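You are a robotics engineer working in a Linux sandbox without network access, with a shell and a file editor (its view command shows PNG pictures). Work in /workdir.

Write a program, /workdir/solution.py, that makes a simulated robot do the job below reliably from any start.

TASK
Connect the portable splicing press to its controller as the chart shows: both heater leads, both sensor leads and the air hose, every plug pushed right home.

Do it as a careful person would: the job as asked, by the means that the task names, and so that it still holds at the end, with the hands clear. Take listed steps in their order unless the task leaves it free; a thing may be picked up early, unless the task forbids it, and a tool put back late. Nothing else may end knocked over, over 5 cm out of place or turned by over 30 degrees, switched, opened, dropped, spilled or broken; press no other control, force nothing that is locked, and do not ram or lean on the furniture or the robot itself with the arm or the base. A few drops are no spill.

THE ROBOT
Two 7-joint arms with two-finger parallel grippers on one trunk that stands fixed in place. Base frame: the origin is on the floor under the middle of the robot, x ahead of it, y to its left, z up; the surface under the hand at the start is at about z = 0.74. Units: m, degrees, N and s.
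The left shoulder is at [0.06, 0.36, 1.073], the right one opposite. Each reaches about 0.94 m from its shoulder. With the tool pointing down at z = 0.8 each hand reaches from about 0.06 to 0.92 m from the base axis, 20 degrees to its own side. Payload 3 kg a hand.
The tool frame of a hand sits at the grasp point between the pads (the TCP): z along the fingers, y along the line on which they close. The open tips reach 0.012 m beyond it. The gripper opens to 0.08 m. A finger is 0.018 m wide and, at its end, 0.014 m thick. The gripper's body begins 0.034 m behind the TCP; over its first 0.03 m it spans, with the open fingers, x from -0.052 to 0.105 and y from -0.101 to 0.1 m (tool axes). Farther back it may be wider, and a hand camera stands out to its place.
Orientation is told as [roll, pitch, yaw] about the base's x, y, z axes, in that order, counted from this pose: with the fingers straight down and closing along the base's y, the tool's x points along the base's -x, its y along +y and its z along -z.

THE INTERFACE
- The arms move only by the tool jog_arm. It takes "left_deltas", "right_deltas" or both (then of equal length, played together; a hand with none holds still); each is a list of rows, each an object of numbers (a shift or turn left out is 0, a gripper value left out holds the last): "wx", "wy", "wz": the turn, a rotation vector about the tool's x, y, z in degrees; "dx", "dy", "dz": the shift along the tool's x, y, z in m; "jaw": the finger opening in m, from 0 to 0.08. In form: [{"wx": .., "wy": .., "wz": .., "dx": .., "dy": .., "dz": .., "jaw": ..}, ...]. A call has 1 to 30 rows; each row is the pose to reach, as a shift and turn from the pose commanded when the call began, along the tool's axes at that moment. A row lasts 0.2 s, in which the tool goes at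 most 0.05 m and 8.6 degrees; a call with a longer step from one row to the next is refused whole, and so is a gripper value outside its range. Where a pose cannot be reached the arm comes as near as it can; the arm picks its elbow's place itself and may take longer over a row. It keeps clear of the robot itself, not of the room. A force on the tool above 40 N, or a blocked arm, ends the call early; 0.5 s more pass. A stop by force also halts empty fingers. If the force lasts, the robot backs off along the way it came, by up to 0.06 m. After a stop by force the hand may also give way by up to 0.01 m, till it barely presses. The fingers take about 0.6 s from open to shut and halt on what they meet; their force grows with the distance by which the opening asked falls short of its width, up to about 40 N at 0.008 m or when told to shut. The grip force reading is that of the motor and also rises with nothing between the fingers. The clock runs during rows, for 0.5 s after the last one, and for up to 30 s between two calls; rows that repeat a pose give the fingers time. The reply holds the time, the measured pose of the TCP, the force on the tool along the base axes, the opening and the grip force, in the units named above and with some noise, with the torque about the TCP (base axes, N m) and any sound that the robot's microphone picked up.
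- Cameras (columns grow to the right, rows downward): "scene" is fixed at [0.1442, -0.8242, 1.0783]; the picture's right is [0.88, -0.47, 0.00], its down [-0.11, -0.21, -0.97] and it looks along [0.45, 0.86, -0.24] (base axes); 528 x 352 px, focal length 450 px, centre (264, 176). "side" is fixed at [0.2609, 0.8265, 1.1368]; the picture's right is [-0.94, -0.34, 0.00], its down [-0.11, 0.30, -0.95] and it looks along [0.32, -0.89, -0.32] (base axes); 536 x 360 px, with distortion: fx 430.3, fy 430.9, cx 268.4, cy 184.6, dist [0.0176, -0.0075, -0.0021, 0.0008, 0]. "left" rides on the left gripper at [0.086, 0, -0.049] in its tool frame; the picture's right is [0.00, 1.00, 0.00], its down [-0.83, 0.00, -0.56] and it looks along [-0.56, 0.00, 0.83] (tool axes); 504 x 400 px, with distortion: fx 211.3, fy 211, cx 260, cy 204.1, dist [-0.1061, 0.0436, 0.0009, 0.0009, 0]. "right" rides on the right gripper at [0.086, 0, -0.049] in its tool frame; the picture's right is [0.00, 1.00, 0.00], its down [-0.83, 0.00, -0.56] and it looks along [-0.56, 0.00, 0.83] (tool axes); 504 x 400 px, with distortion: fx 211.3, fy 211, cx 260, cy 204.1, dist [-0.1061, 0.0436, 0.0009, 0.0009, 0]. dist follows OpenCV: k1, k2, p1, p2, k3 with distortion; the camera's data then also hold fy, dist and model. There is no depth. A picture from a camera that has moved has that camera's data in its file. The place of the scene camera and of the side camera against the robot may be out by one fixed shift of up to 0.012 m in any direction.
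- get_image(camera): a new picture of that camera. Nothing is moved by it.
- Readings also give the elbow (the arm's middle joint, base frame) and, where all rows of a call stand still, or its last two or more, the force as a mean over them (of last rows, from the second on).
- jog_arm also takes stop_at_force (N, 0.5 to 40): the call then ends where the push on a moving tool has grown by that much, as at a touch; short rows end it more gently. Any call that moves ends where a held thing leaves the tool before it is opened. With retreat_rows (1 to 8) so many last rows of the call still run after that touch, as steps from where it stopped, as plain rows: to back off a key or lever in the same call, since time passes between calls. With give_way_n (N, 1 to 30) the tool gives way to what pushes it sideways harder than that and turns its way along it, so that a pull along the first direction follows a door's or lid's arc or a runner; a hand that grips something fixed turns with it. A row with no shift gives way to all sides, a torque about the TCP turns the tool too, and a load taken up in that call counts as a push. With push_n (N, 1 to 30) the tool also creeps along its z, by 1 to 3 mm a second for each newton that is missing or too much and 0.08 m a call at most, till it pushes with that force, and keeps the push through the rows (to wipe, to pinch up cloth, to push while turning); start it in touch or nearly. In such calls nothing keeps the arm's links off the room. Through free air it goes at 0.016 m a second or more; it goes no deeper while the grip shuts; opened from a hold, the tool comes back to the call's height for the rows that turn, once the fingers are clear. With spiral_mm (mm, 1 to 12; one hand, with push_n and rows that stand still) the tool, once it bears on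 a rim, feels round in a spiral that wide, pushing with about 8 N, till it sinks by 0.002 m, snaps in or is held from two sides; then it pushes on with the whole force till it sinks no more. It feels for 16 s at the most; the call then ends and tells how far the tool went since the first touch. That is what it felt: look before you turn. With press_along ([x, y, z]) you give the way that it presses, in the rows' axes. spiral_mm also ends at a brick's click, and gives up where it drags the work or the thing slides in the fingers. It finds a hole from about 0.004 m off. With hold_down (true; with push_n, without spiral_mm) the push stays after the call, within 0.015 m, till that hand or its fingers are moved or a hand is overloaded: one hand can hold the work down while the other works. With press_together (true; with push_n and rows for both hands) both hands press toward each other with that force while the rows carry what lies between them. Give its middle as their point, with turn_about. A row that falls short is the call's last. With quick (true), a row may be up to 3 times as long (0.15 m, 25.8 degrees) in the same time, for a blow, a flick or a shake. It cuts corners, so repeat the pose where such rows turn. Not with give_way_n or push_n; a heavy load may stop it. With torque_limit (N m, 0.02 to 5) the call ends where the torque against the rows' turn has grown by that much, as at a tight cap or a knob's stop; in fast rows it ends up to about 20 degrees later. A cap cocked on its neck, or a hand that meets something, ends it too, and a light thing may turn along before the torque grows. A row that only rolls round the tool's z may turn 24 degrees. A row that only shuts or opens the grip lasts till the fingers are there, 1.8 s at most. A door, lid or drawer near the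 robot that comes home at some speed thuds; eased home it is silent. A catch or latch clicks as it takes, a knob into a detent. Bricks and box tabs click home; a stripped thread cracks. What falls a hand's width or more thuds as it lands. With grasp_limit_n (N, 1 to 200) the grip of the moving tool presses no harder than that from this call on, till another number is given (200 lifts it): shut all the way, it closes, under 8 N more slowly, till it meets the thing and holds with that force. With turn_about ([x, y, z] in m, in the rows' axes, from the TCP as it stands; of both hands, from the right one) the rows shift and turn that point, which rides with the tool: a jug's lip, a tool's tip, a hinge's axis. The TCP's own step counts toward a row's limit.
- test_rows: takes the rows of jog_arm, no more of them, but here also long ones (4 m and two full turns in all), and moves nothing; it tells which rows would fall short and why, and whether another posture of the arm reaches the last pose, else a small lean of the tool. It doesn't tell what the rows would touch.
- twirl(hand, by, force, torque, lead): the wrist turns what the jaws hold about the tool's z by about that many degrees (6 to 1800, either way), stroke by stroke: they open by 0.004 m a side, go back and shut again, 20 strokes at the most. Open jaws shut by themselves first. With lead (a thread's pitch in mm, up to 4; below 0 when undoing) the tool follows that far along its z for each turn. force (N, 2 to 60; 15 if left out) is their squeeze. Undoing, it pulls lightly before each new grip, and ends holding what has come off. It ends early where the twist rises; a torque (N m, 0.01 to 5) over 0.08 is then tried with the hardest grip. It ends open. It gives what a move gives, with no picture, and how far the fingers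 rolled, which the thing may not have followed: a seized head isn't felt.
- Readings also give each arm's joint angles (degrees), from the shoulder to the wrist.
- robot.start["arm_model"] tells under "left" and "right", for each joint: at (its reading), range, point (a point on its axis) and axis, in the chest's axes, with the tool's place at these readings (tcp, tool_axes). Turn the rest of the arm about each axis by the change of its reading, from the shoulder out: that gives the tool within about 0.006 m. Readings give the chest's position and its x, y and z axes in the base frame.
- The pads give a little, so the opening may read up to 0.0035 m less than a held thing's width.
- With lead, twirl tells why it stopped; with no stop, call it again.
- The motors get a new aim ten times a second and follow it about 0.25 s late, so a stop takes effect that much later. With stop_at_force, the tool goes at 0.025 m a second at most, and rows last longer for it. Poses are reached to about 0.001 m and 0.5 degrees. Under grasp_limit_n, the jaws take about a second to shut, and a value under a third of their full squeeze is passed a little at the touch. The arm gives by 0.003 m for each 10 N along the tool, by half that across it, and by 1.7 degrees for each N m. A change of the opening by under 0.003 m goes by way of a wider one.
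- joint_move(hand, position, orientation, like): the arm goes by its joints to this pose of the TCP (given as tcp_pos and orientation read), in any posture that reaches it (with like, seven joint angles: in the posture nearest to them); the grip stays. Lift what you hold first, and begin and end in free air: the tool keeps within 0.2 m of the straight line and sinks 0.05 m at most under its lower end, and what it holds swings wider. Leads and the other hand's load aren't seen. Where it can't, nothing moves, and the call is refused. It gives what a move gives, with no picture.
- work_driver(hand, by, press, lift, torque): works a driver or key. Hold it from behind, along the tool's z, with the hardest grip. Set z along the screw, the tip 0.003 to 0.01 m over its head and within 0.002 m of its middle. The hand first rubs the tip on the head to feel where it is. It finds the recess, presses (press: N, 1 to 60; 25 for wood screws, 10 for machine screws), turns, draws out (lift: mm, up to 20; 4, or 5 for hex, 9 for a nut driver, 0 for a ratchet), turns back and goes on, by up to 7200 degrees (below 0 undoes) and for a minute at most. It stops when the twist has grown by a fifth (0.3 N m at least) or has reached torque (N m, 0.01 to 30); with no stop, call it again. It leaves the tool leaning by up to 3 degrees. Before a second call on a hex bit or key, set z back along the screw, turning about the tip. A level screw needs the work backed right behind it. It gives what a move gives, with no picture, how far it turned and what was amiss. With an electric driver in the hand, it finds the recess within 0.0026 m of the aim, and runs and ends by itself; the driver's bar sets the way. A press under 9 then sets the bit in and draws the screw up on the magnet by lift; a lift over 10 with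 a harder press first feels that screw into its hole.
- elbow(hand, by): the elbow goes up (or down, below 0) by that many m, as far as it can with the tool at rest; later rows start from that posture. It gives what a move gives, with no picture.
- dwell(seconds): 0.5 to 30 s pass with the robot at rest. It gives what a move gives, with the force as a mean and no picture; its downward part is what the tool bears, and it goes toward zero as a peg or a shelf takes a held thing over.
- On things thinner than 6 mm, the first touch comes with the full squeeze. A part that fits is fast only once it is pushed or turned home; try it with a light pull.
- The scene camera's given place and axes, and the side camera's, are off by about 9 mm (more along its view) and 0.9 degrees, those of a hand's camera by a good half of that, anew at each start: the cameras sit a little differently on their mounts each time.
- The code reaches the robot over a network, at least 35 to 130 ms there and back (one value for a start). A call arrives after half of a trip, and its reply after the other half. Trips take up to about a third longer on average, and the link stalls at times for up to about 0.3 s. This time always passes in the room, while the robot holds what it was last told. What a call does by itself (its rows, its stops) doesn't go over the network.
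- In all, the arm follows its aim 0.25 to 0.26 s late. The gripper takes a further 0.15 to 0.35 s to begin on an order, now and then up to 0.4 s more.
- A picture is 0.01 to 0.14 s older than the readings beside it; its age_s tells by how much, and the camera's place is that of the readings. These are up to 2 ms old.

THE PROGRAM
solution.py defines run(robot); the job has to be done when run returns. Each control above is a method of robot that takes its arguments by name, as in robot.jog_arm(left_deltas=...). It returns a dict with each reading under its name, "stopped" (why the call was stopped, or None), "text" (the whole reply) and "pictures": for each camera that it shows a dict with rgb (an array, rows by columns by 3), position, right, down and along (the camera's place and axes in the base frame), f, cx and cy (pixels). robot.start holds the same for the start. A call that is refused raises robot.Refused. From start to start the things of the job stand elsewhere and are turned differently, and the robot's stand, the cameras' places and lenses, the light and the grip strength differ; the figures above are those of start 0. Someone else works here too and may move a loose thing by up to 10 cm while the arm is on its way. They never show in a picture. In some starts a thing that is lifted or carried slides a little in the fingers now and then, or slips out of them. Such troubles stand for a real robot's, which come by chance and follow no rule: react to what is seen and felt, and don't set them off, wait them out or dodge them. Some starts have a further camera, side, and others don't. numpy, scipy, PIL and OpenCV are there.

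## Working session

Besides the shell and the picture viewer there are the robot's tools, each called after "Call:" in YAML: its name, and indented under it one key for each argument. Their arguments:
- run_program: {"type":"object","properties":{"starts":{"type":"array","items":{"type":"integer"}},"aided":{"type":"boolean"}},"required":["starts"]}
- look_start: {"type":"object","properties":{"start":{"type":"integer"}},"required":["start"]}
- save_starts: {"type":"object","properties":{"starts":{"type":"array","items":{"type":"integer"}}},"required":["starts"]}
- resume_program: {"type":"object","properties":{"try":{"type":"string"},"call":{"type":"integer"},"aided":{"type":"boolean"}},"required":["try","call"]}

Start 0 reads:
time: 0.0
left_tcp_pos: [0.6402, 0.1917, 1.0262]
left_orientation: [0.0, 0.0, 0.0]
left_ft_force: [0.8, 0.1, -0.9]
left_moment: [-0.01, -0.01, 0.04]
left_gripper_width: 0.0799
left_grip_force: 0.1
left_joint angles: [12.8, 12.0, 3.6, 109.8, -0.9, 58.3, 16.8]
left_elbow: [0.2035, 0.3224, 1.3645]
right_tcp_pos: [0.4812, -0.2232, 1.0992]
right_orientation: [0.0, 0.0, 0.0]
right_ft_force: [0.0, 0.4, 0.3]
right_moment: [0.03, 0.01, -0.01]
right_gripper_width: 0.0801
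right_grip_force: 0.0
right_joint angles: [9.3, -19.5, 8.0, 135.0, 3.0, 64.4, 15.6]
right_elbow: [0.0292, -0.349, 1.3964]
chest position: [0.0002, -0.0, 1.0732]
chest axes: [[1.0, 0.0, 0.0], [0.0, 1.0, 0.0], [0.0, 0.0, 1.0]]
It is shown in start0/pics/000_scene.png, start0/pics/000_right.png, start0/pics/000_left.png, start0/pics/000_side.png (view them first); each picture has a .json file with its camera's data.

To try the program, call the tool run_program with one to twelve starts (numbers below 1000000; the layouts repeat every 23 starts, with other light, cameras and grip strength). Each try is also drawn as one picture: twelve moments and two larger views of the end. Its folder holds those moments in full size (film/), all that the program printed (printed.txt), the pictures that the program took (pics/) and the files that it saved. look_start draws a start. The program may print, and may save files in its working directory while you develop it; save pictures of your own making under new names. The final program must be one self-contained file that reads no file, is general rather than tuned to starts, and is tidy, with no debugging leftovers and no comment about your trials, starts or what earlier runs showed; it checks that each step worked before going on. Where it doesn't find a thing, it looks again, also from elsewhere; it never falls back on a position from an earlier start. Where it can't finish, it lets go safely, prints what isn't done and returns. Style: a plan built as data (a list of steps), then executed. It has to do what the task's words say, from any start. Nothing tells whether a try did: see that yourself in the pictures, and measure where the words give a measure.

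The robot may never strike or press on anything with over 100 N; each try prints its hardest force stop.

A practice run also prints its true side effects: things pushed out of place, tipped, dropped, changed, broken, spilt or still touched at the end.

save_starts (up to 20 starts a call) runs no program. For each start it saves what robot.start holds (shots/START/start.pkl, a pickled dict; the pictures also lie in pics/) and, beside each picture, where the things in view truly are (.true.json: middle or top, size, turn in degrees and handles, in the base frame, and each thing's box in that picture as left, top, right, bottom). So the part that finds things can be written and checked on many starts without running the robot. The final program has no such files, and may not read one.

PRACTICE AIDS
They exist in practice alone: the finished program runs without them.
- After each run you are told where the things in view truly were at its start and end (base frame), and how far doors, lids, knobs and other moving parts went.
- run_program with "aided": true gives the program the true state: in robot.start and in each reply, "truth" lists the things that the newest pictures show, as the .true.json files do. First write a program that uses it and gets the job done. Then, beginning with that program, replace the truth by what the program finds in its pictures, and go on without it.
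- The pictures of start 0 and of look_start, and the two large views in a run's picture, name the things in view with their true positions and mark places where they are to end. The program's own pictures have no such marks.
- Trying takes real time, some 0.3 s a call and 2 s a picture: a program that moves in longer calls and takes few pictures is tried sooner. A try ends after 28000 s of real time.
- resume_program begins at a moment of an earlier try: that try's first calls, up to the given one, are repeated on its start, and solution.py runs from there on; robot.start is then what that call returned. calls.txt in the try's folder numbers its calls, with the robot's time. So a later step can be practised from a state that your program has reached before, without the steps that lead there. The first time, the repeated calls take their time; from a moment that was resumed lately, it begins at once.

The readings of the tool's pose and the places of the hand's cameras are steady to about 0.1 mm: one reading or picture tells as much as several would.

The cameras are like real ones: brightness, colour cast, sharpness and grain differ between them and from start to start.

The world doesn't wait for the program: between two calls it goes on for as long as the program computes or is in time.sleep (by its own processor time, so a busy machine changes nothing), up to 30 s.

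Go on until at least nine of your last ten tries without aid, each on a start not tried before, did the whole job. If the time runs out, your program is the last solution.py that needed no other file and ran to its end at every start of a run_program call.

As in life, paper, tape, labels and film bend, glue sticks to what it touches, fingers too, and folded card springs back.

```bash
cd /workdir; ls -laR . | head -50; cat start0/pics/*.json; nproc; free -g
```

```text
.:
total 16
drwxr-xr-x  4 agent agent 4096 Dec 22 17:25 .
drwxr-xr-x 22 root  root  4096 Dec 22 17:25 ..
drwxr-xr-x  2 agent agent 4096 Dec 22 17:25 pics
drwxr-xr-x  3 agent agent 4096 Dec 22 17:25 start0

./pics:
total 8
drwxr-xr-x 2 agent agent 4096 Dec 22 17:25 .
drwxr-xr-x 4 agent agent 4096 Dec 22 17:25 ..

./start0:
total 12
drwxr-xr-x 3 agent agent 4096 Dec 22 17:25 .
drwxr-xr-x 4 agent agent 4096 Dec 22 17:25 ..
drwxr-xr-x 2 agent agent 4096 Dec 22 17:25 pics

./start0/pics:
total 1196
drwxr-xr-x 2 agent agent   4096 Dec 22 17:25 .
drwxr-xr-x 3 agent agent   4096 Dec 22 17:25 ..
-rw-r--r-- 1 agent agent    273 Jan  1  1970 000_left.json
-rw-r--r-- 1 agent agent 277236 Jan  1  1970 000_left.png
-rw-r--r-- 1 agent agent    275 Jan  1  1970 000_right.json
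-rw-r--r-- 1 agent agent 279154 Jan  1  1970 000_right.png
-rw-r--r-- 1 agent agent    199 Jan  1  1970 000_scene.json
-rw-r--r-- 1 agent agent 325161 Jan  1  1970 000_scene.png
-rw-r--r-- 1 agent agent    278 Jan  1  1970 000_side.json
-rw-r--r-- 1 agent agent 309224 Jan  1  1970 000_side.png
{"position": [0.5543, 0.1911, 1.0752], "right": [0.0002, 1.0, -0.0011], "down": [0.8269, 0.0005, 0.5624], "along": [0.5624, -0.001, -0.8269], "f": 211.3, "cx": 260.0, "cy": 204.1, "fy": 211.0, "dist": [-0.1061, 0.0436, 0.0009, 0.0009, 0], "model": "radial", "age_s": 0.041}{"position": [0.3952, -0.2238, 1.1474], "right": [0.0004, 1.0, -0.0008], "down": [0.8269, 0.0001, 0.5623], "along": [0.5623, -0.0009, -0.8269], "f": 211.3, "cx": 260.0, "cy": 204.1, "fy": 211.0, "dist": [-0.1061, 0.0436, 0.0009, 0.0009, 0], "model": "radial", "age_s": 0.046}{"position": [0.1442, -0.8242, 1.0783], "right": [0.8843, -0.4669, 0.0], "down": [-0.1101, -0.2085, -0.9718], "along": [0.4537, 0.8594, -0.2357], "f": 450.3, "cx": 264.0, "cy": 176.0, "age_s": 0.081}{"position": [0.2609, 0.8265, 1.1368], "right": [-0.9406, -0.3396, 0.0], "down": [-0.1075, 0.2977, -0.9486], "along": [0.3221, -0.8922, -0.3165], "f": 430.3, "cx": 268.4, "cy": 184.6, "fy": 430.9, "dist": [0.0176, -0.0075, -0.0021, 0.0008, 0], "model": "radial", "age_s": 0.061}2
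               total        used        free      shared  buff/cache   available
Mem:               3           0           3           0           0           3
Swap:              0           0           0
```

View /workdir/start0/pics/000_scene.png

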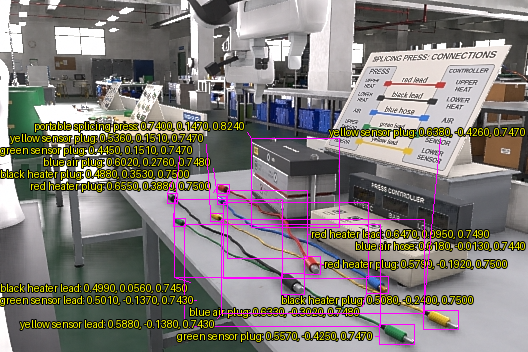

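View /workdir/start0/pics/000_right.png

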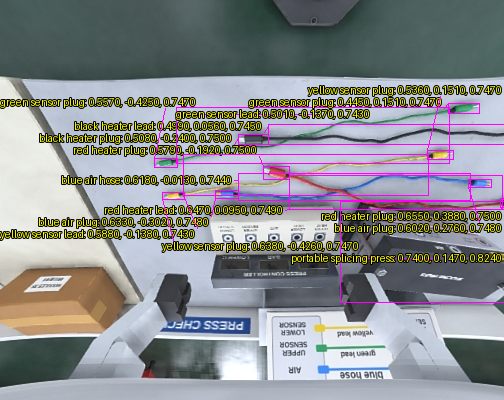

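View /workdir/start0/pics/000_left.png

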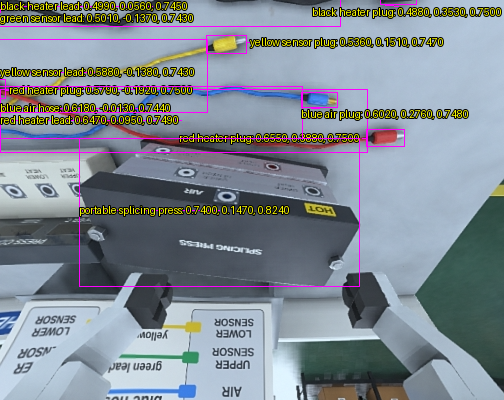

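View /workdir/start0/pics/000_side.png

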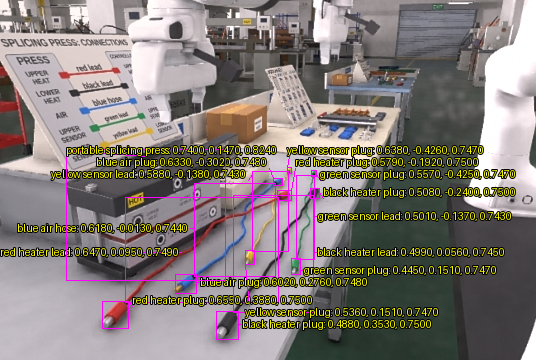

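Call:
save_starts:
  starts: [0,1,2,3,4,5,6,7,8,9,10,11]

```text
shots/0: start.pkl, pics/000_scene.true.json, pics/000_right.true.json, pics/000_left.true.json, pics/000_side.true.json
shots/1: start.pkl, pics/000_scene.true.json, pics/000_right.true.json, pics/000_left.true.json, pics/000_side.true.json
shots/2: start.pkl, pics/000_scene.true.json, pics/000_right.true.json, pics/000_left.true.json, pics/000_side.true.json
shots/3: start.pkl, pics/000_scene.true.json, pics/000_right.true.json, pics/000_left.true.json, pics/000_side.true.json
shots/4: start.pkl, pics/000_scene.true.json, pics/000_right.true.json, pics/000_left.true.json, pics/000_side.true.json
shots/5: start.pkl, pics/000_scene.true.json, pics/000_right.true.json, pics/000_left.true.json, pics/000_side.true.json
shots/6: start.pkl, pics/000_scene.true.json, pics/000_right.true.json, pics/000_left.true.json, pics/000_side.true.json
shots/7: start.pkl, pics/000_scene.true.json, pics/000_right.true.json, pics/000_left.true.json, pics/000_side.true.json
shots/8: start.pkl, pics/000_scene.true.json, pics/000_right.true.json, pics/000_left.true.json, pics/000_side.true.json
shots/9: start.pkl, pics/000_scene.true.json, pics/000_right.true.json, pics/000_left.true.json, pics/000_side.true.json
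shots/10: start.pkl, pics/000_scene.true.json, pics/000_right.true.json, pics/000_left.true.json, pics/000_side.true.json
shots/11: start.pkl, pics/000_scene.true.json, pics/000_right.true.json, pics/000_left.true.json, pics/000_side.true.json
```

Call:
save_starts:
  starts: [12,13,14,15,16,17,18,19,20,21,22]

```text
shots/12: start.pkl, pics/000_scene.true.json, pics/000_right.true.json, pics/000_left.true.json, pics/000_side.true.json
shots/13: start.pkl, pics/000_scene.true.json, pics/000_right.true.json, pics/000_left.true.json, pics/000_side.true.json
shots/14: start.pkl, pics/000_scene.true.json, pics/000_right.true.json, pics/000_left.true.json, pics/000_side.true.json
shots/15: start.pkl, pics/000_scene.true.json, pics/000_right.true.json, pics/000_left.true.json, pics/000_side.true.json
shots/16: start.pkl, pics/000_scene.true.json, pics/000_right.true.json, pics/000_left.true.json, pics/000_side.true.json
shots/17: start.pkl, pics/000_scene.true.json, pics/000_right.true.json, pics/000_left.true.json, pics/000_side.true.json
shots/18: start.pkl, pics/000_scene.true.json, pics/000_right.true.json, pics/000_left.true.json, pics/000_side.true.json
shots/19: start.pkl, pics/000_scene.true.json, pics/000_right.true.json, pics/000_left.true.json, pics/000_side.true.json
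shots/20: start.pkl, pics/000_scene.true.json, pics/000_right.true.json, pics/000_left.true.json, pics/000_side.true.json
shots/21: start.pkl, pics/000_scene.true.json, pics/000_right.true.json, pics/000_left.true.json, pics/000_side.true.json
shots/22: start.pkl, pics/000_scene.true.json, pics/000_right.true.json, pics/000_left.true.json, pics/000_side.true.json
```

```bash
cd /workdir; ls shots/0 shots/0/pics; cat shots/0/pics/000_scene.true.json; echo; python3 -c "
import pickle
d=pickle.load(open('shots/0/start.pkl','rb'))
for k,v in d.items():
    if k=='pictures':
        for c,p in v.items(): print(c,{a:(b if a!='rgb' else b.shape) for a,b in p.items()})
    else: print(k,v)
"; python3 -c "import cv2,scipy,numpy,sys;print(cv2.__version__,scipy.__version__,numpy.__version__,sys.version)"; pip list 2>/dev/null; fc-list | head -30
```

```text
shots/0:
pics
start.pkl

shots/0/pics:
000_left.json
000_left.png
000_left.true.json
000_right.json
000_right.png
000_right.true.json
000_scene.json
000_scene.png
000_scene.true.json
000_side.json
000_side.png
000_side.true.json
{"time_s": 0.0, "things": [{"name": "red heater lead", "centre": [0.647, 0.095, 0.749], "corners": [[0.658, 0.362, 0.75], [0.658, 0.362, 0.75], [0.587, -0.167, 0.75], [0.587, -0.167, 0.75]], "top_z": 0.759, "box": [227, 190, 307, 258]}, {"name": "red heater plug", "centre": [0.655, 0.388, 0.75], "size": [0.02, 0.02, 0.057], "yaw": 7.0, "tilt": 90, "foot_top_z": [0.736, 0.764], "box": [217, 184, 229, 193]}, {"name": "red heater plug", "centre": [0.579, -0.192, 0.75], "size": [0.02, 0.02, 0.057], "yaw": 163.0, "tilt": 90, "foot_top_z": [0.736, 0.764], "box": [304, 256, 320, 274]}, {"name": "black heater lead", "centre": [0.499, 0.056, 0.745], "corners": [[0.508, -0.214, 0.75], [0.489, 0.326, 0.75], [0.489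, 0.326, 0.75], [0.508, -0.214, 0.75]], "top_z": 0.751, "box": [174, 199, 282, 277]}, {"name": "black heater plug", "centre": [0.488, 0.353, 0.75], "size": [0.02, 0.02, 0.057], "yaw": 2.0, "tilt": 90, "foot_top_z": [0.739, 0.761], "box": [167, 193, 177, 203]}, {"name": "black heater plug", "centre": [0.508, -0.24, 0.75], "size": [0.02, 0.02, 0.057], "yaw": -173.0, "tilt": 89, "foot_top_z": [0.739, 0.761], "box": [281, 273, 304, 294]}, {"name": "blue air hose", "centre": [0.618, -0.013, 0.744], "corners": [[0.635, -0.278, 0.748], [0.6, 0.253, 0.748], [0.6, 0.253, 0.748], [0.635, -0.278, 0.748]], "top_z": 0.748, "box": [223, 202, 368, 278]}, {"name": "blue air plug", "centre": [0.602, 0.276, 0.748], "size": [0.016, 0.016, 0.051], "yaw": -8.0, "tilt": 90, "foot_top_z": [0.74, 0.756], "box": [217, 196, 226, 204]}, {"name": "blue air plug", "centre": [0.633, -0.302, 0.748], "size": [0.016, 0.016, 0.051], "yaw": -6.0, "tilt": 90, "foot_top_z": [0.74, 0.756], "box": [366, 276, 388, 293]}, {"name": "green sensor lead", "centre": [0.501, -0.137, 0.743], "corners": [[0.553, -0.402, 0.747], [0.45, 0.128, 0.747], [0.45, 0.128, 0.747], [0.553, -0.402, 0.747]], "top_z": 0.747, "box": [184, 224, 380, 326]}, {"name": "green sensor plug", "centre": [0.445, 0.151, 0.747], "size": [0.014, 0.014, 0.051], "yaw": 11.0, "tilt": 90, "foot_top_z": [0.74, 0.754], "box": [173, 218, 185, 226]}, {"name": "green sensor plug", "centre": [0.557, -0.425, 0.747], "size": [0.014, 0.014, 0.051], "yaw": -169.0, "tilt": 90, "foot_top_z": [0.74, 0.754], "box": [379, 324, 414, 344]}, {"name": "yellow sensor lead", "centre": [0.588, -0.138, 0.743], "corners": [[0.634, -0.403, 0.747], [0.54, 0.128, 0.747], [0.54, 0.128, 0.747], [0.634, -0.403, 0.747]], "top_z": 0.747, "box": [221, 219, 424, 313]}, {"name": "yellow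 sensor plug", "centre": [0.536, 0.151, 0.747], "size": [0.014, 0.014, 0.051], "yaw": 10.0, "tilt": 90, "foot_top_z": [0.74, 0.754], "box": [210, 213, 223, 221]}, {"name": "yellow sensor plug", "centre": [0.638, -0.426, 0.747], "size": [0.014, 0.014, 0.051], "yaw": -170.0, "tilt": 90, "foot_top_z": [0.74, 0.754], "box": [423, 310, 458, 329]}, {"name": "portable splicing press", "centre": [0.74, 0.147, 0.824], "size": [0.3, 0.12, 0.168], "yaw": -100.0, "tilt": 0, "foot_top_z": [0.74, 0.908], "box": [251, 138, 339, 227]}]}
stopped None
text time: 0.0
left_tcp_pos: [0.6402, 0.1917, 1.0262]
left_orientation: [0.0, 0.0, 0.0]
left_ft_force: [0.8, 0.1, -0.9]
left_moment: [-0.01, -0.01, 0.04]
left_gripper_width: 0.0799
left_grip_force: 0.1
left_joint angles: [12.8, 12.0, 3.6, 109.8, -0.9, 58.3, 16.8]
left_elbow: [0.2035, 0.3224, 1.3645]
right_tcp_pos: [0.4812, -0.2232, 1.0992]
right_orientation: [0.0, 0.0, 0.0]
right_ft_force: [0.0, 0.4, 0.3]
right_moment: [0.03, 0.01, -0.01]
right_gripper_width: 0.0801
right_grip_force: 0.0
right_joint angles: [9.3, -19.5, 8.0, 135.0, 3.0, 64.4, 15.6]
right_elbow: [0.0292, -0.349, 1.3964]
chest position: [0.0002, -0.0, 1.0732]
chest axes: [[1.0, 0.0, 0.0], [0.0, 1.0, 0.0], [0.0, 0.0, 1.0]]
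time 0.0
left_tcp_pos [0.6402, 0.1917, 1.0262]
left_orientation [0.0, 0.0, 0.0]
left_ft_force [0.8, 0.1, -0.9]
left_moment [-0.01, -0.01, 0.04]
left_gripper_width 0.0799
left_grip_force 0.1
left_joint angles [12.8, 12.0, 3.6, 109.8, -0.9, 58.3, 16.8]
left_elbow [0.2035, 0.3224, 1.3645]
right_tcp_pos [0.4812, -0.2232, 1.0992]
right_orientation [0.0, 0.0, 0.0]
right_ft_force [0.0, 0.4, 0.3]
right_moment [0.03, 0.01, -0.01]
right_gripper_width 0.0801
right_grip_force 0.0
right_joint angles [9.3, -19.5, 8.0, 135.0, 3.0, 64.4, 15.6]
right_elbow [0.0292, -0.349, 1.3964]
chest position [0.0002, -0.0, 1.0732]
chest axes [[1.0, 0.0, 0.0], [0.0, 1.0, 0.0], [0.0, 0.0, 1.0]]
scene {'position': array([ 0.1442, -0.8242,  1.0783]), 'right': array([ 0.8843, -0.4669,  0.    ]), 'down': array([-0.1101, -0.2085, -0.9718]), 'along': array([ 0.4537,  0.8594, -0.2357]), 'f': 450.3, 'cx': 264.0, 'cy': 176.0, 'age_s': 0.081, 'rgb': (352, 528, 3)}
right {'position': array([ 0.3952, -0.2238,  1.1474]), 'right': array([ 4.e-04,  1.e+00, -8.e-04]), 'down': array([8.269e-01, 1.000e-04, 5.623e-01]), 'along': array([ 0.5623, -0.0009, -0.8269]), 'f': 211.3, 'cx': 260.0, 'cy': 204.1, 'fy': 211.0, 'dist': array([-0.1061,  0.0436,  0.0009,  0.0009,  0.    ]), 'model': 'radial', 'age_s': 0.046, 'rgb': (400, 504, 3)}
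left {'position': array([0.5543, 0.1911, 1.0752]), 'right': array([ 2.0e-04,  1.0e+00, -1.1e-03]), 'down': array([8.269e-01, 5.000e-04, 5.624e-01]), 'along': array([ 0.5624, -0.001 , -0.8269]), 'f': 211.3, 'cx': 260.0, 'cy': 204.1, 'fy': 211.0, 'dist': array([-0.1061,  0.0436,  0.0009,  0.0009,  0.    ]), 'model': 'radial', 'age_s': 0.041, 'rgb': (400, 504, 3)}
side {'position': array([0.2609, 0.8265, 1.1368]), 'right': array([-0.9406, -0.3396,  0.    ]), 'down': array([-0.1075,  0.2977, -0.9486]), 'along': array([ 0.3221, -0.8922, -0.3165]), 'f': 430.3, 'cx': 268.4, 'cy': 184.6, 'fy': 430.9, 'dist': array([ 0.0176, -0.0075, -0.0021,  0.0008,  0.    ]), 'model': 'radial', 'age_s': 0.061, 'rgb': (360, 536, 3)}
arm_model {'left': {'at': [12.75, 11.99, 3.64, 109.77, -0.89, 58.26, 16.78], 'range': [[-164.0, 164.0], [-99.0, 99.0], [-164.0, 164.0], [6.0, 174.0], [-164.0, 164.0], [-33.0, 179.0], [-209.0, 119.0]], 'point': [[0.06, 0.36, 0.0], [0.06, 0.36, 0.0], [0.124, 0.3455, 0.3091], [0.2014, 0.3226, 0.292], [0.556, 0.217, 0.1602], [0.556, 0.217, 0.1602], [0.6403, 0.1916, 0.0532]], 'axis': [[0.0, 0.0, -1.0], [0.2208, 0.9753, 0.0], [-0.2027, 0.0459, -0.9782], [0.2809, 0.9597, -0.0132], [-0.8143, 0.2455, 0.526], [0.2887, 0.9574, 0.0], [-0.0001, 0.0, 1.0]], 'slides': [False, False, False, False, False, False, False], 'tcp': [0.6403, 0.1916, -0.0468], 'tool_axes': [[-1.0, 0.0, -0.0001], [0.0, 1.0, 0.0], [0.0001, 0.0, -1.0]]}, 'right': {'at': [9.32, -19.54, 8.01, 135.04, 2.97, 64.36, 15.59], 'range': [[-164.0, 164.0], [-99.0, 99.0], [-164.0, 164.0], [6.0, 174.0], [-164.0, 164.0], [-33.0, 179.0], [-209.0, 119.0]], 'point': [[0.06, -0.36, 0.0], [0.06, -0.36, 0.0], [-0.0443, -0.3771, 0.2978], [0.0298, -0.3533, 0.3251], [0.3964, -0.2466, 0.2332], [0.3964, -0.2466, 0.2332], [0.4812, -0.2229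, 0.1262]], 'axis': [[0.0, 0.0, 1.0], [-0.1619, 0.9868, 0.0], [-0.3301, -0.0542, 0.9424], [-0.2899, 0.9559, -0.0466], [0.8683, 0.2423, -0.4328], [-0.2687, 0.9632, 0.0001], [0.0, 0.0001, -1.0]], 'slides': [False, False, False, False, False, False, False], 'tcp': [0.4812, -0.2229, 0.0262], 'tool_axes': [[-1.0, 0.0, 0.0], [0.0, 1.0, 0.0001], [0.0, 0.0001, -1.0]]}}
4.12.0 1.16.1 2.3.5 3.13.15 (main, Aug  5 2026, 12:25:43) [GCC 15.3.0]bash: fc-list: command not found
```

```bash
cd /workdir; mkdir -p v; cat > tl.py <<'E'
import pickle, json, numpy as np, cv2, glob, os
def load(s): return pickle.load(open(f'/workdir/shots/{s}/start.pkl','rb'))
def truth(s):
    out={}
    for f in glob.glob(f'/workdir/shots/{s}/pics/*.true.json'):
        for t in json.load(open(f))['things']:
            out[(t['name'],tuple(t['centre']))]=t
    return list(out.values())
def up(im,k): return cv2.resize(im,None,fx=k,fy=k,interpolation=cv2.INTER_CUBIC)
def save(n,im): cv2.imwrite('/workdir/v/'+n+'.png',np.ascontiguousarray(im[...,::-1]) if im.ndim==3 else im)
def grid(ims,cols):
    h=max(i.shape[0] for i in ims); w=max(i.shape[1] for i in ims)
    rows=(len(ims)+cols-1)//cols
    o=np.zeros((rows*h,cols*w,3),np.uint8)
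    for k,i in enumerate(ims):
        if i.ndim==2: i=np.dstack([i]*3)
        o[k//cols*h:k//cols*h+i.shape[0],k%cols*w:k%cols*w+i.shape[1]]=i
    return o
E
python3 -c "
from tl import *
d=load(0)
save('a',grid([up(d['pictures'][c]['rgb'],2) for c in ['scene','side','left','right']],2))
for s in range(23):
    d=load(s)
    T=truth(s)
    print(s,d['left_tcp_pos'],d['right_tcp_pos'],d['chest position'],d['left_orientation'],list(d['pictures']), [(t['centre'],t['yaw'],t['size']) for t in T if 'press' in t['name']], sorted(set(t['name'] for t in T if 'plug' not in t['name'] and 'press' not in t['name'])))
"
```

```text
0 [0.6402, 0.1917, 1.0262] [0.4812, -0.2232, 1.0992] [0.0002, -0.0, 1.0732] [0.0, 0.0, 0.0] ['scene', 'right', 'left', 'side'] [([0.74, 0.147, 0.824], -100.0, [0.3, 0.12, 0.168])] ['black heater lead', 'blue air hose', 'green sensor lead', 'red heater lead', 'yellow sensor lead']
1 [0.5628, 0.1656, 1.0557] [0.452, -0.2901, 1.0655] [0.0002, -0.0001, 1.073] [0.0, 0.0, 0.0] ['scene', 'right', 'left', 'side'] [([0.707, 0.109, 0.824], -100.0, [0.3, 0.12, 0.168]), ([0.731, -0.211, 0.806], -95.0, [0.28, 0.14, 0.132])] ['black heater lead', 'blue air hose', 'green sensor lead', 'red heater lead', 'yellow sensor lead']
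2 [0.5531, 0.3585, 1.0758] [0.658, -0.1779, 1.0554] [-0.0, -0.0001, 1.0732] [0.0, 0.0, 0.0] ['scene', 'right', 'left', 'side'] [([0.697, -0.06, 0.806], -90.0, [0.28, 0.14, 0.132])] ['black heater lead', 'blue air hose', 'green sensor lead', 'red heater lead', 'yellow sensor lead']
3 [0.5416, 0.2147, 1.0747] [0.588, -0.3477, 1.1018] [0.0001, -0.0001, 1.073] [0.0, 0.0, 0.0] ['scene', 'right', 'left', 'side'] [([0.788, 0.172, 0.824], -92.0, [0.3, 0.12, 0.168])] ['black heater lead', 'blue air hose', 'green sensor lead', 'red heater lead', 'yellow sensor lead']
4 [0.592, 0.289, 1.0566] [0.5048, -0.1365, 1.0632] [-0.0, -0.0001, 1.0731] [0.0, 0.0, 0.0] ['scene', 'right', 'left', 'side'] [([0.833, 0.244, 0.824], -97.0, [0.3, 0.12, 0.168])] ['black heater lead', 'blue air hose', 'green sensor lead', 'red heater lead', 'yellow sensor lead']
5 [0.5749, 0.3668, 1.1008] [0.5092, -0.1619, 1.1294] [0.0001, -0.0001, 1.073] [0.0, 0.0, 0.0] ['scene', 'right', 'left', 'side'] [([0.759, 0.261, 0.824], -82.0, [0.3, 0.12, 0.168])] ['black heater lead', 'blue air hose', 'green sensor lead', 'red heater lead', 'yellow sensor lead']
6 [0.6403, 0.2629, 1.0745] [0.6086, -0.2328, 1.0423] [0.0001, 0.0001, 1.0731] [0.0, 0.0, 0.0] ['scene', 'right', 'left', 'side'] [([0.804, 0.141, 0.824], -89.0, [0.3, 0.12, 0.168])] ['black heater lead', 'blue air hose', 'green sensor lead', 'red heater lead', 'yellow sensor lead']
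7 [0.6014, 0.188, 1.1162] [0.5155, -0.2491, 1.0289] [-0.0001, 0.0001, 1.073] [0.0, 0.0, 0.0] ['scene', 'right', 'left', 'side'] [([0.853, 0.172, 0.824], -76.0, [0.3, 0.12, 0.168])] ['black heater lead', 'blue air hose', 'green sensor lead', 'red heater lead', 'yellow sensor lead']
8 [0.6695, 0.1668, 1.0679] [0.4875, -0.2626, 1.0764] [-0.0002, -0.0001, 1.0733] [0.0, 0.0, 0.0] ['scene', 'right', 'left', 'side'] [([0.764, 0.137, 0.824], -91.0, [0.3, 0.12, 0.168])] ['black heater lead', 'blue air hose', 'green sensor lead', 'red heater lead', 'yellow sensor lead']
9 [0.6685, 0.1732, 1.0551] [0.5965, -0.3382, 1.0945] [0.0, 0.0001, 1.0731] [0.0, 0.0, 0.0] ['scene', 'right', 'left', 'side'] [([0.819, 0.102, 0.824], -91.0, [0.3, 0.12, 0.168])] ['black heater lead', 'blue air hose', 'green sensor lead', 'red heater lead', 'yellow sensor lead']
10 [0.5351, 0.3578, 1.0299] [0.525, -0.1056, 1.1237] [0.0001, -0.0, 1.0729] [0.0, 0.0, 0.0] ['scene', 'right', 'left', 'side'] [([0.841, 0.256, 0.824], -86.0, [0.3, 0.12, 0.168])] ['black heater lead', 'blue air hose', 'green sensor lead', 'red heater lead', 'yellow sensor lead']
11 [0.6501, 0.2205, 1.0524] [0.5941, -0.3303, 1.1271] [-0.0, -0.0001, 1.0732] [0.0, 0.0, 0.0] ['scene', 'right', 'left', 'side'] [([0.808, 0.153, 0.824], -87.0, [0.3, 0.12, 0.168])] ['black heater lead', 'blue air hose', 'green sensor lead', 'red heater lead', 'yellow sensor lead']
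12 [0.5322, 0.2316, 1.0602] [0.5962, -0.3428, 1.0683] [-0.0, -0.0001, 1.073] [0.0, 0.0, 0.0] ['scene', 'right', 'left', 'side'] [([0.686, 0.168, 0.824], -85.0, [0.3, 0.12, 0.168])] ['black heater lead', 'blue air hose', 'green sensor lead', 'red heater lead', 'yellow sensor lead']
13 [0.6316, 0.2344, 1.0619] [0.5768, -0.1956, 1.0706] [-0.0, 0.0, 1.0732] [0.0, 0.0, 0.0] ['scene', 'right', 'left', 'side'] [([0.83, 0.198, 0.824], -87.0, [0.3, 0.12, 0.168])] ['black heater lead', 'blue air hose', 'green sensor lead', 'red heater lead', 'yellow sensor lead']
14 [0.5168, 0.3281, 1.0849] [0.5676, -0.1616, 1.0254] [-0.0, 0.0001, 1.0729] [0.0, 0.0, 0.0] ['scene', 'right', 'left', 'side'] [([0.693, -0.038, 0.806], -90.0, [0.28, 0.14, 0.132])] ['black heater lead', 'blue air hose', 'green sensor lead', 'red heater lead', 'yellow sensor lead']
15 [0.5058, 0.2402, 1.0412] [0.5636, -0.2614, 1.0808] [-0.0003, -0.0001, 1.073] [0.0, 0.0, 0.0] ['scene', 'right', 'left', 'side'] [([0.757, 0.221, 0.824], -88.0, [0.3, 0.12, 0.168])] ['black heater lead', 'blue air hose', 'green sensor lead', 'red heater lead', 'yellow sensor lead']
16 [0.4847, 0.2172, 1.0329] [0.5134, -0.2255, 1.1066] [0.0001, -0.0, 1.0728] [0.0, 0.0, 0.0] ['scene', 'right', 'left', 'side'] [([0.818, 0.197, 0.824], -78.0, [0.3, 0.12, 0.168])] ['black heater lead', 'blue air hose', 'green sensor lead', 'red heater lead', 'yellow sensor lead']
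17 [0.5274, 0.2714, 1.0258] [0.4933, -0.1875, 1.09] [-0.0, 0.0, 1.0731] [0.0, 0.0, 0.0] ['scene', 'right', 'left', 'side'] [([0.81, 0.203, 0.824], -77.0, [0.3, 0.12, 0.168])] ['black heater lead', 'blue air hose', 'green sensor lead', 'red heater lead', 'yellow sensor lead']
18 [0.6493, 0.1184, 1.0256] [0.5838, -0.3278, 1.035] [-0.0, 0.0001, 1.0731] [0.0, 0.0, 0.0] ['scene', 'right', 'left', 'side'] [([0.739, 0.127, 0.824], -92.0, [0.3, 0.12, 0.168])] ['black heater lead', 'blue air hose', 'green sensor lead', 'red heater lead', 'yellow sensor lead']
19 [0.5218, 0.136, 1.1303] [0.5155, -0.2327, 1.0956] [-0.0002, -0.0001, 1.0729] [0.0, 0.0, 0.0] ['scene', 'right', 'left', 'side'] [([0.795, 0.133, 0.824], -89.0, [0.3, 0.12, 0.168])] ['black heater lead', 'blue air hose', 'green sensor lead', 'red heater lead', 'yellow sensor lead']
20 [0.5341, 0.3046, 1.0976] [0.6297, -0.1867, 1.0803] [0.0002, 0.0, 1.0729] [0.0, 0.0, 0.0] ['scene', 'right', 'left', 'side'] [([0.742, -0.157, 0.806], -93.0, [0.28, 0.14, 0.132])] ['black heater lead', 'blue air hose', 'green sensor lead', 'red heater lead', 'yellow sensor lead']
21 [0.5325, 0.3044, 1.0787] [0.5833, -0.1239, 1.0692] [-0.0, 0.0, 1.0729] [0.0, 0.0, 0.0] ['scene', 'right', 'left', 'side'] [([0.743, -0.076, 0.806], -87.0, [0.28, 0.14, 0.132])] ['black heater lead', 'blue air hose', 'green sensor lead', 'red heater lead', 'yellow sensor lead']
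22 [0.6616, 0.1763, 1.082] [0.5589, -0.307, 1.0648] [0.0002, 0.0001, 1.0729] [0.0, 0.0, 0.0] ['scene', 'right', 'left', 'side'] [([0.835, 0.151, 0.824], -91.0, [0.3, 0.12, 0.168])] ['black heater lead', 'blue air hose', 'green sensor lead', 'red heater lead', 'yellow sensor lead']
```

View /workdir/v/a.png

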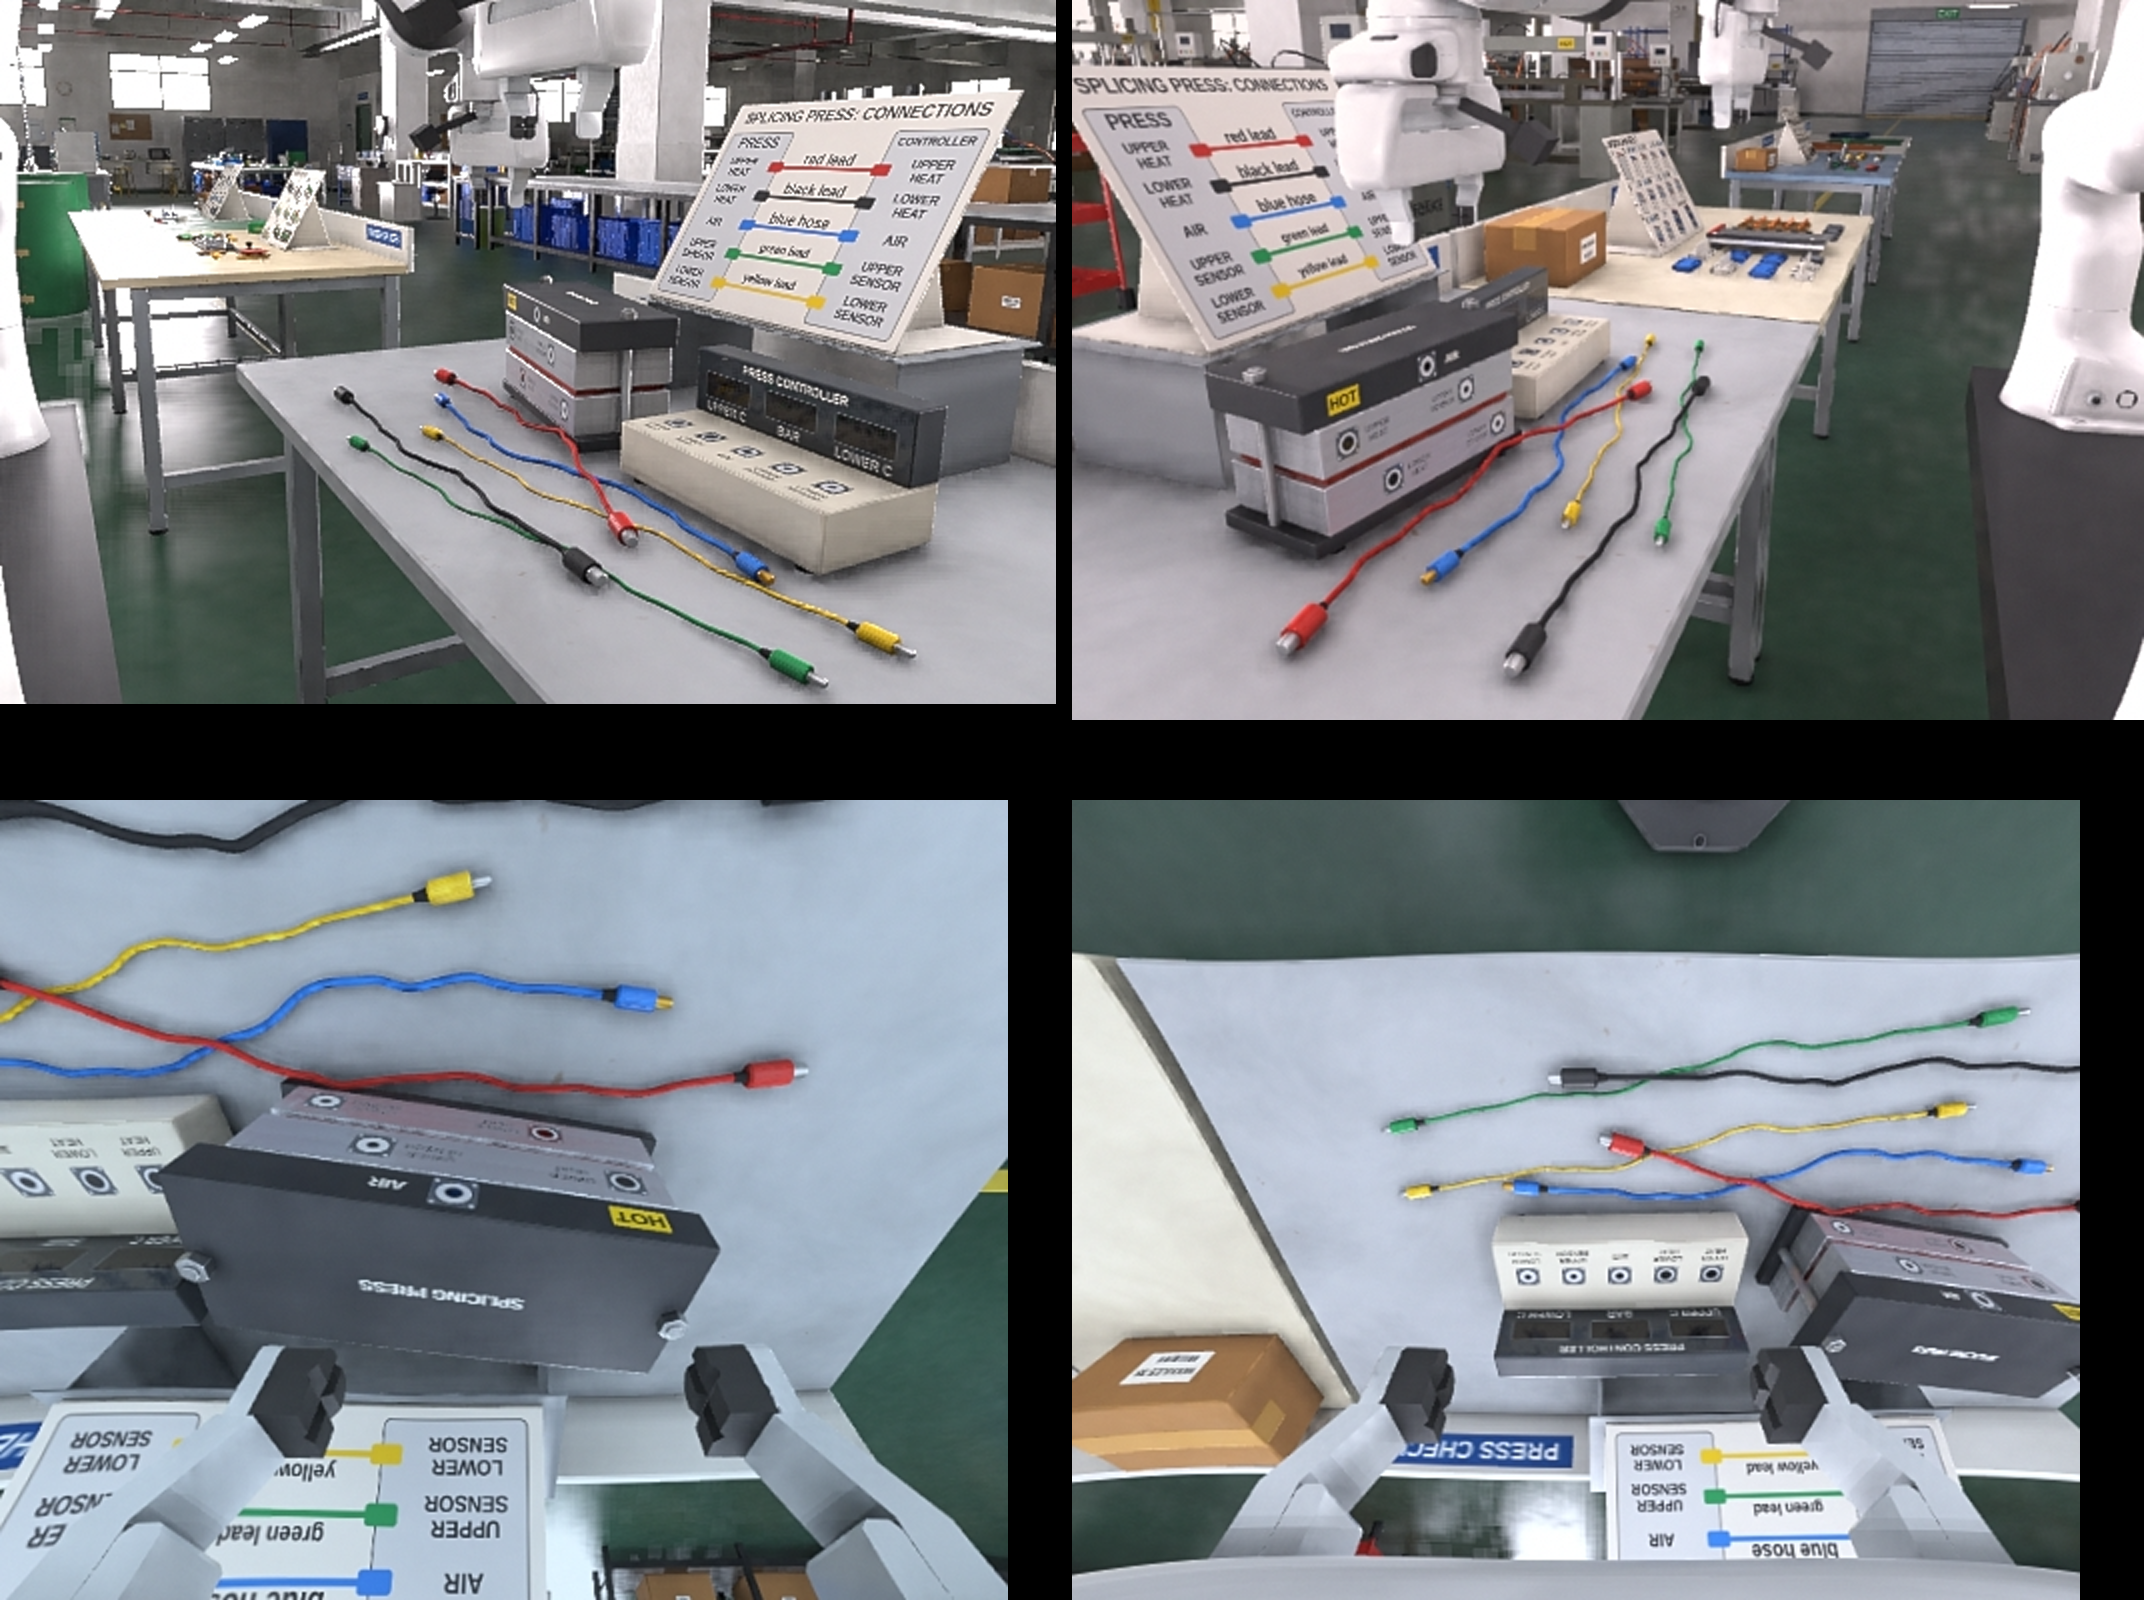

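```bash
cd /workdir; python3 -c "
from tl import *
for n,r in (('a',range(0,12)),('b',range(12,23))):
    ims=[]
    for s in r:
        im=load(s)['pictures']['scene']['rgb'].copy()
        cv2.putText(im,str(s),(5,25),0,0.9,(255,255,0),2)
        ims.append(up(im,1.25))
    save(n,grid(ims,3))
"
```

```text
(no output)
```

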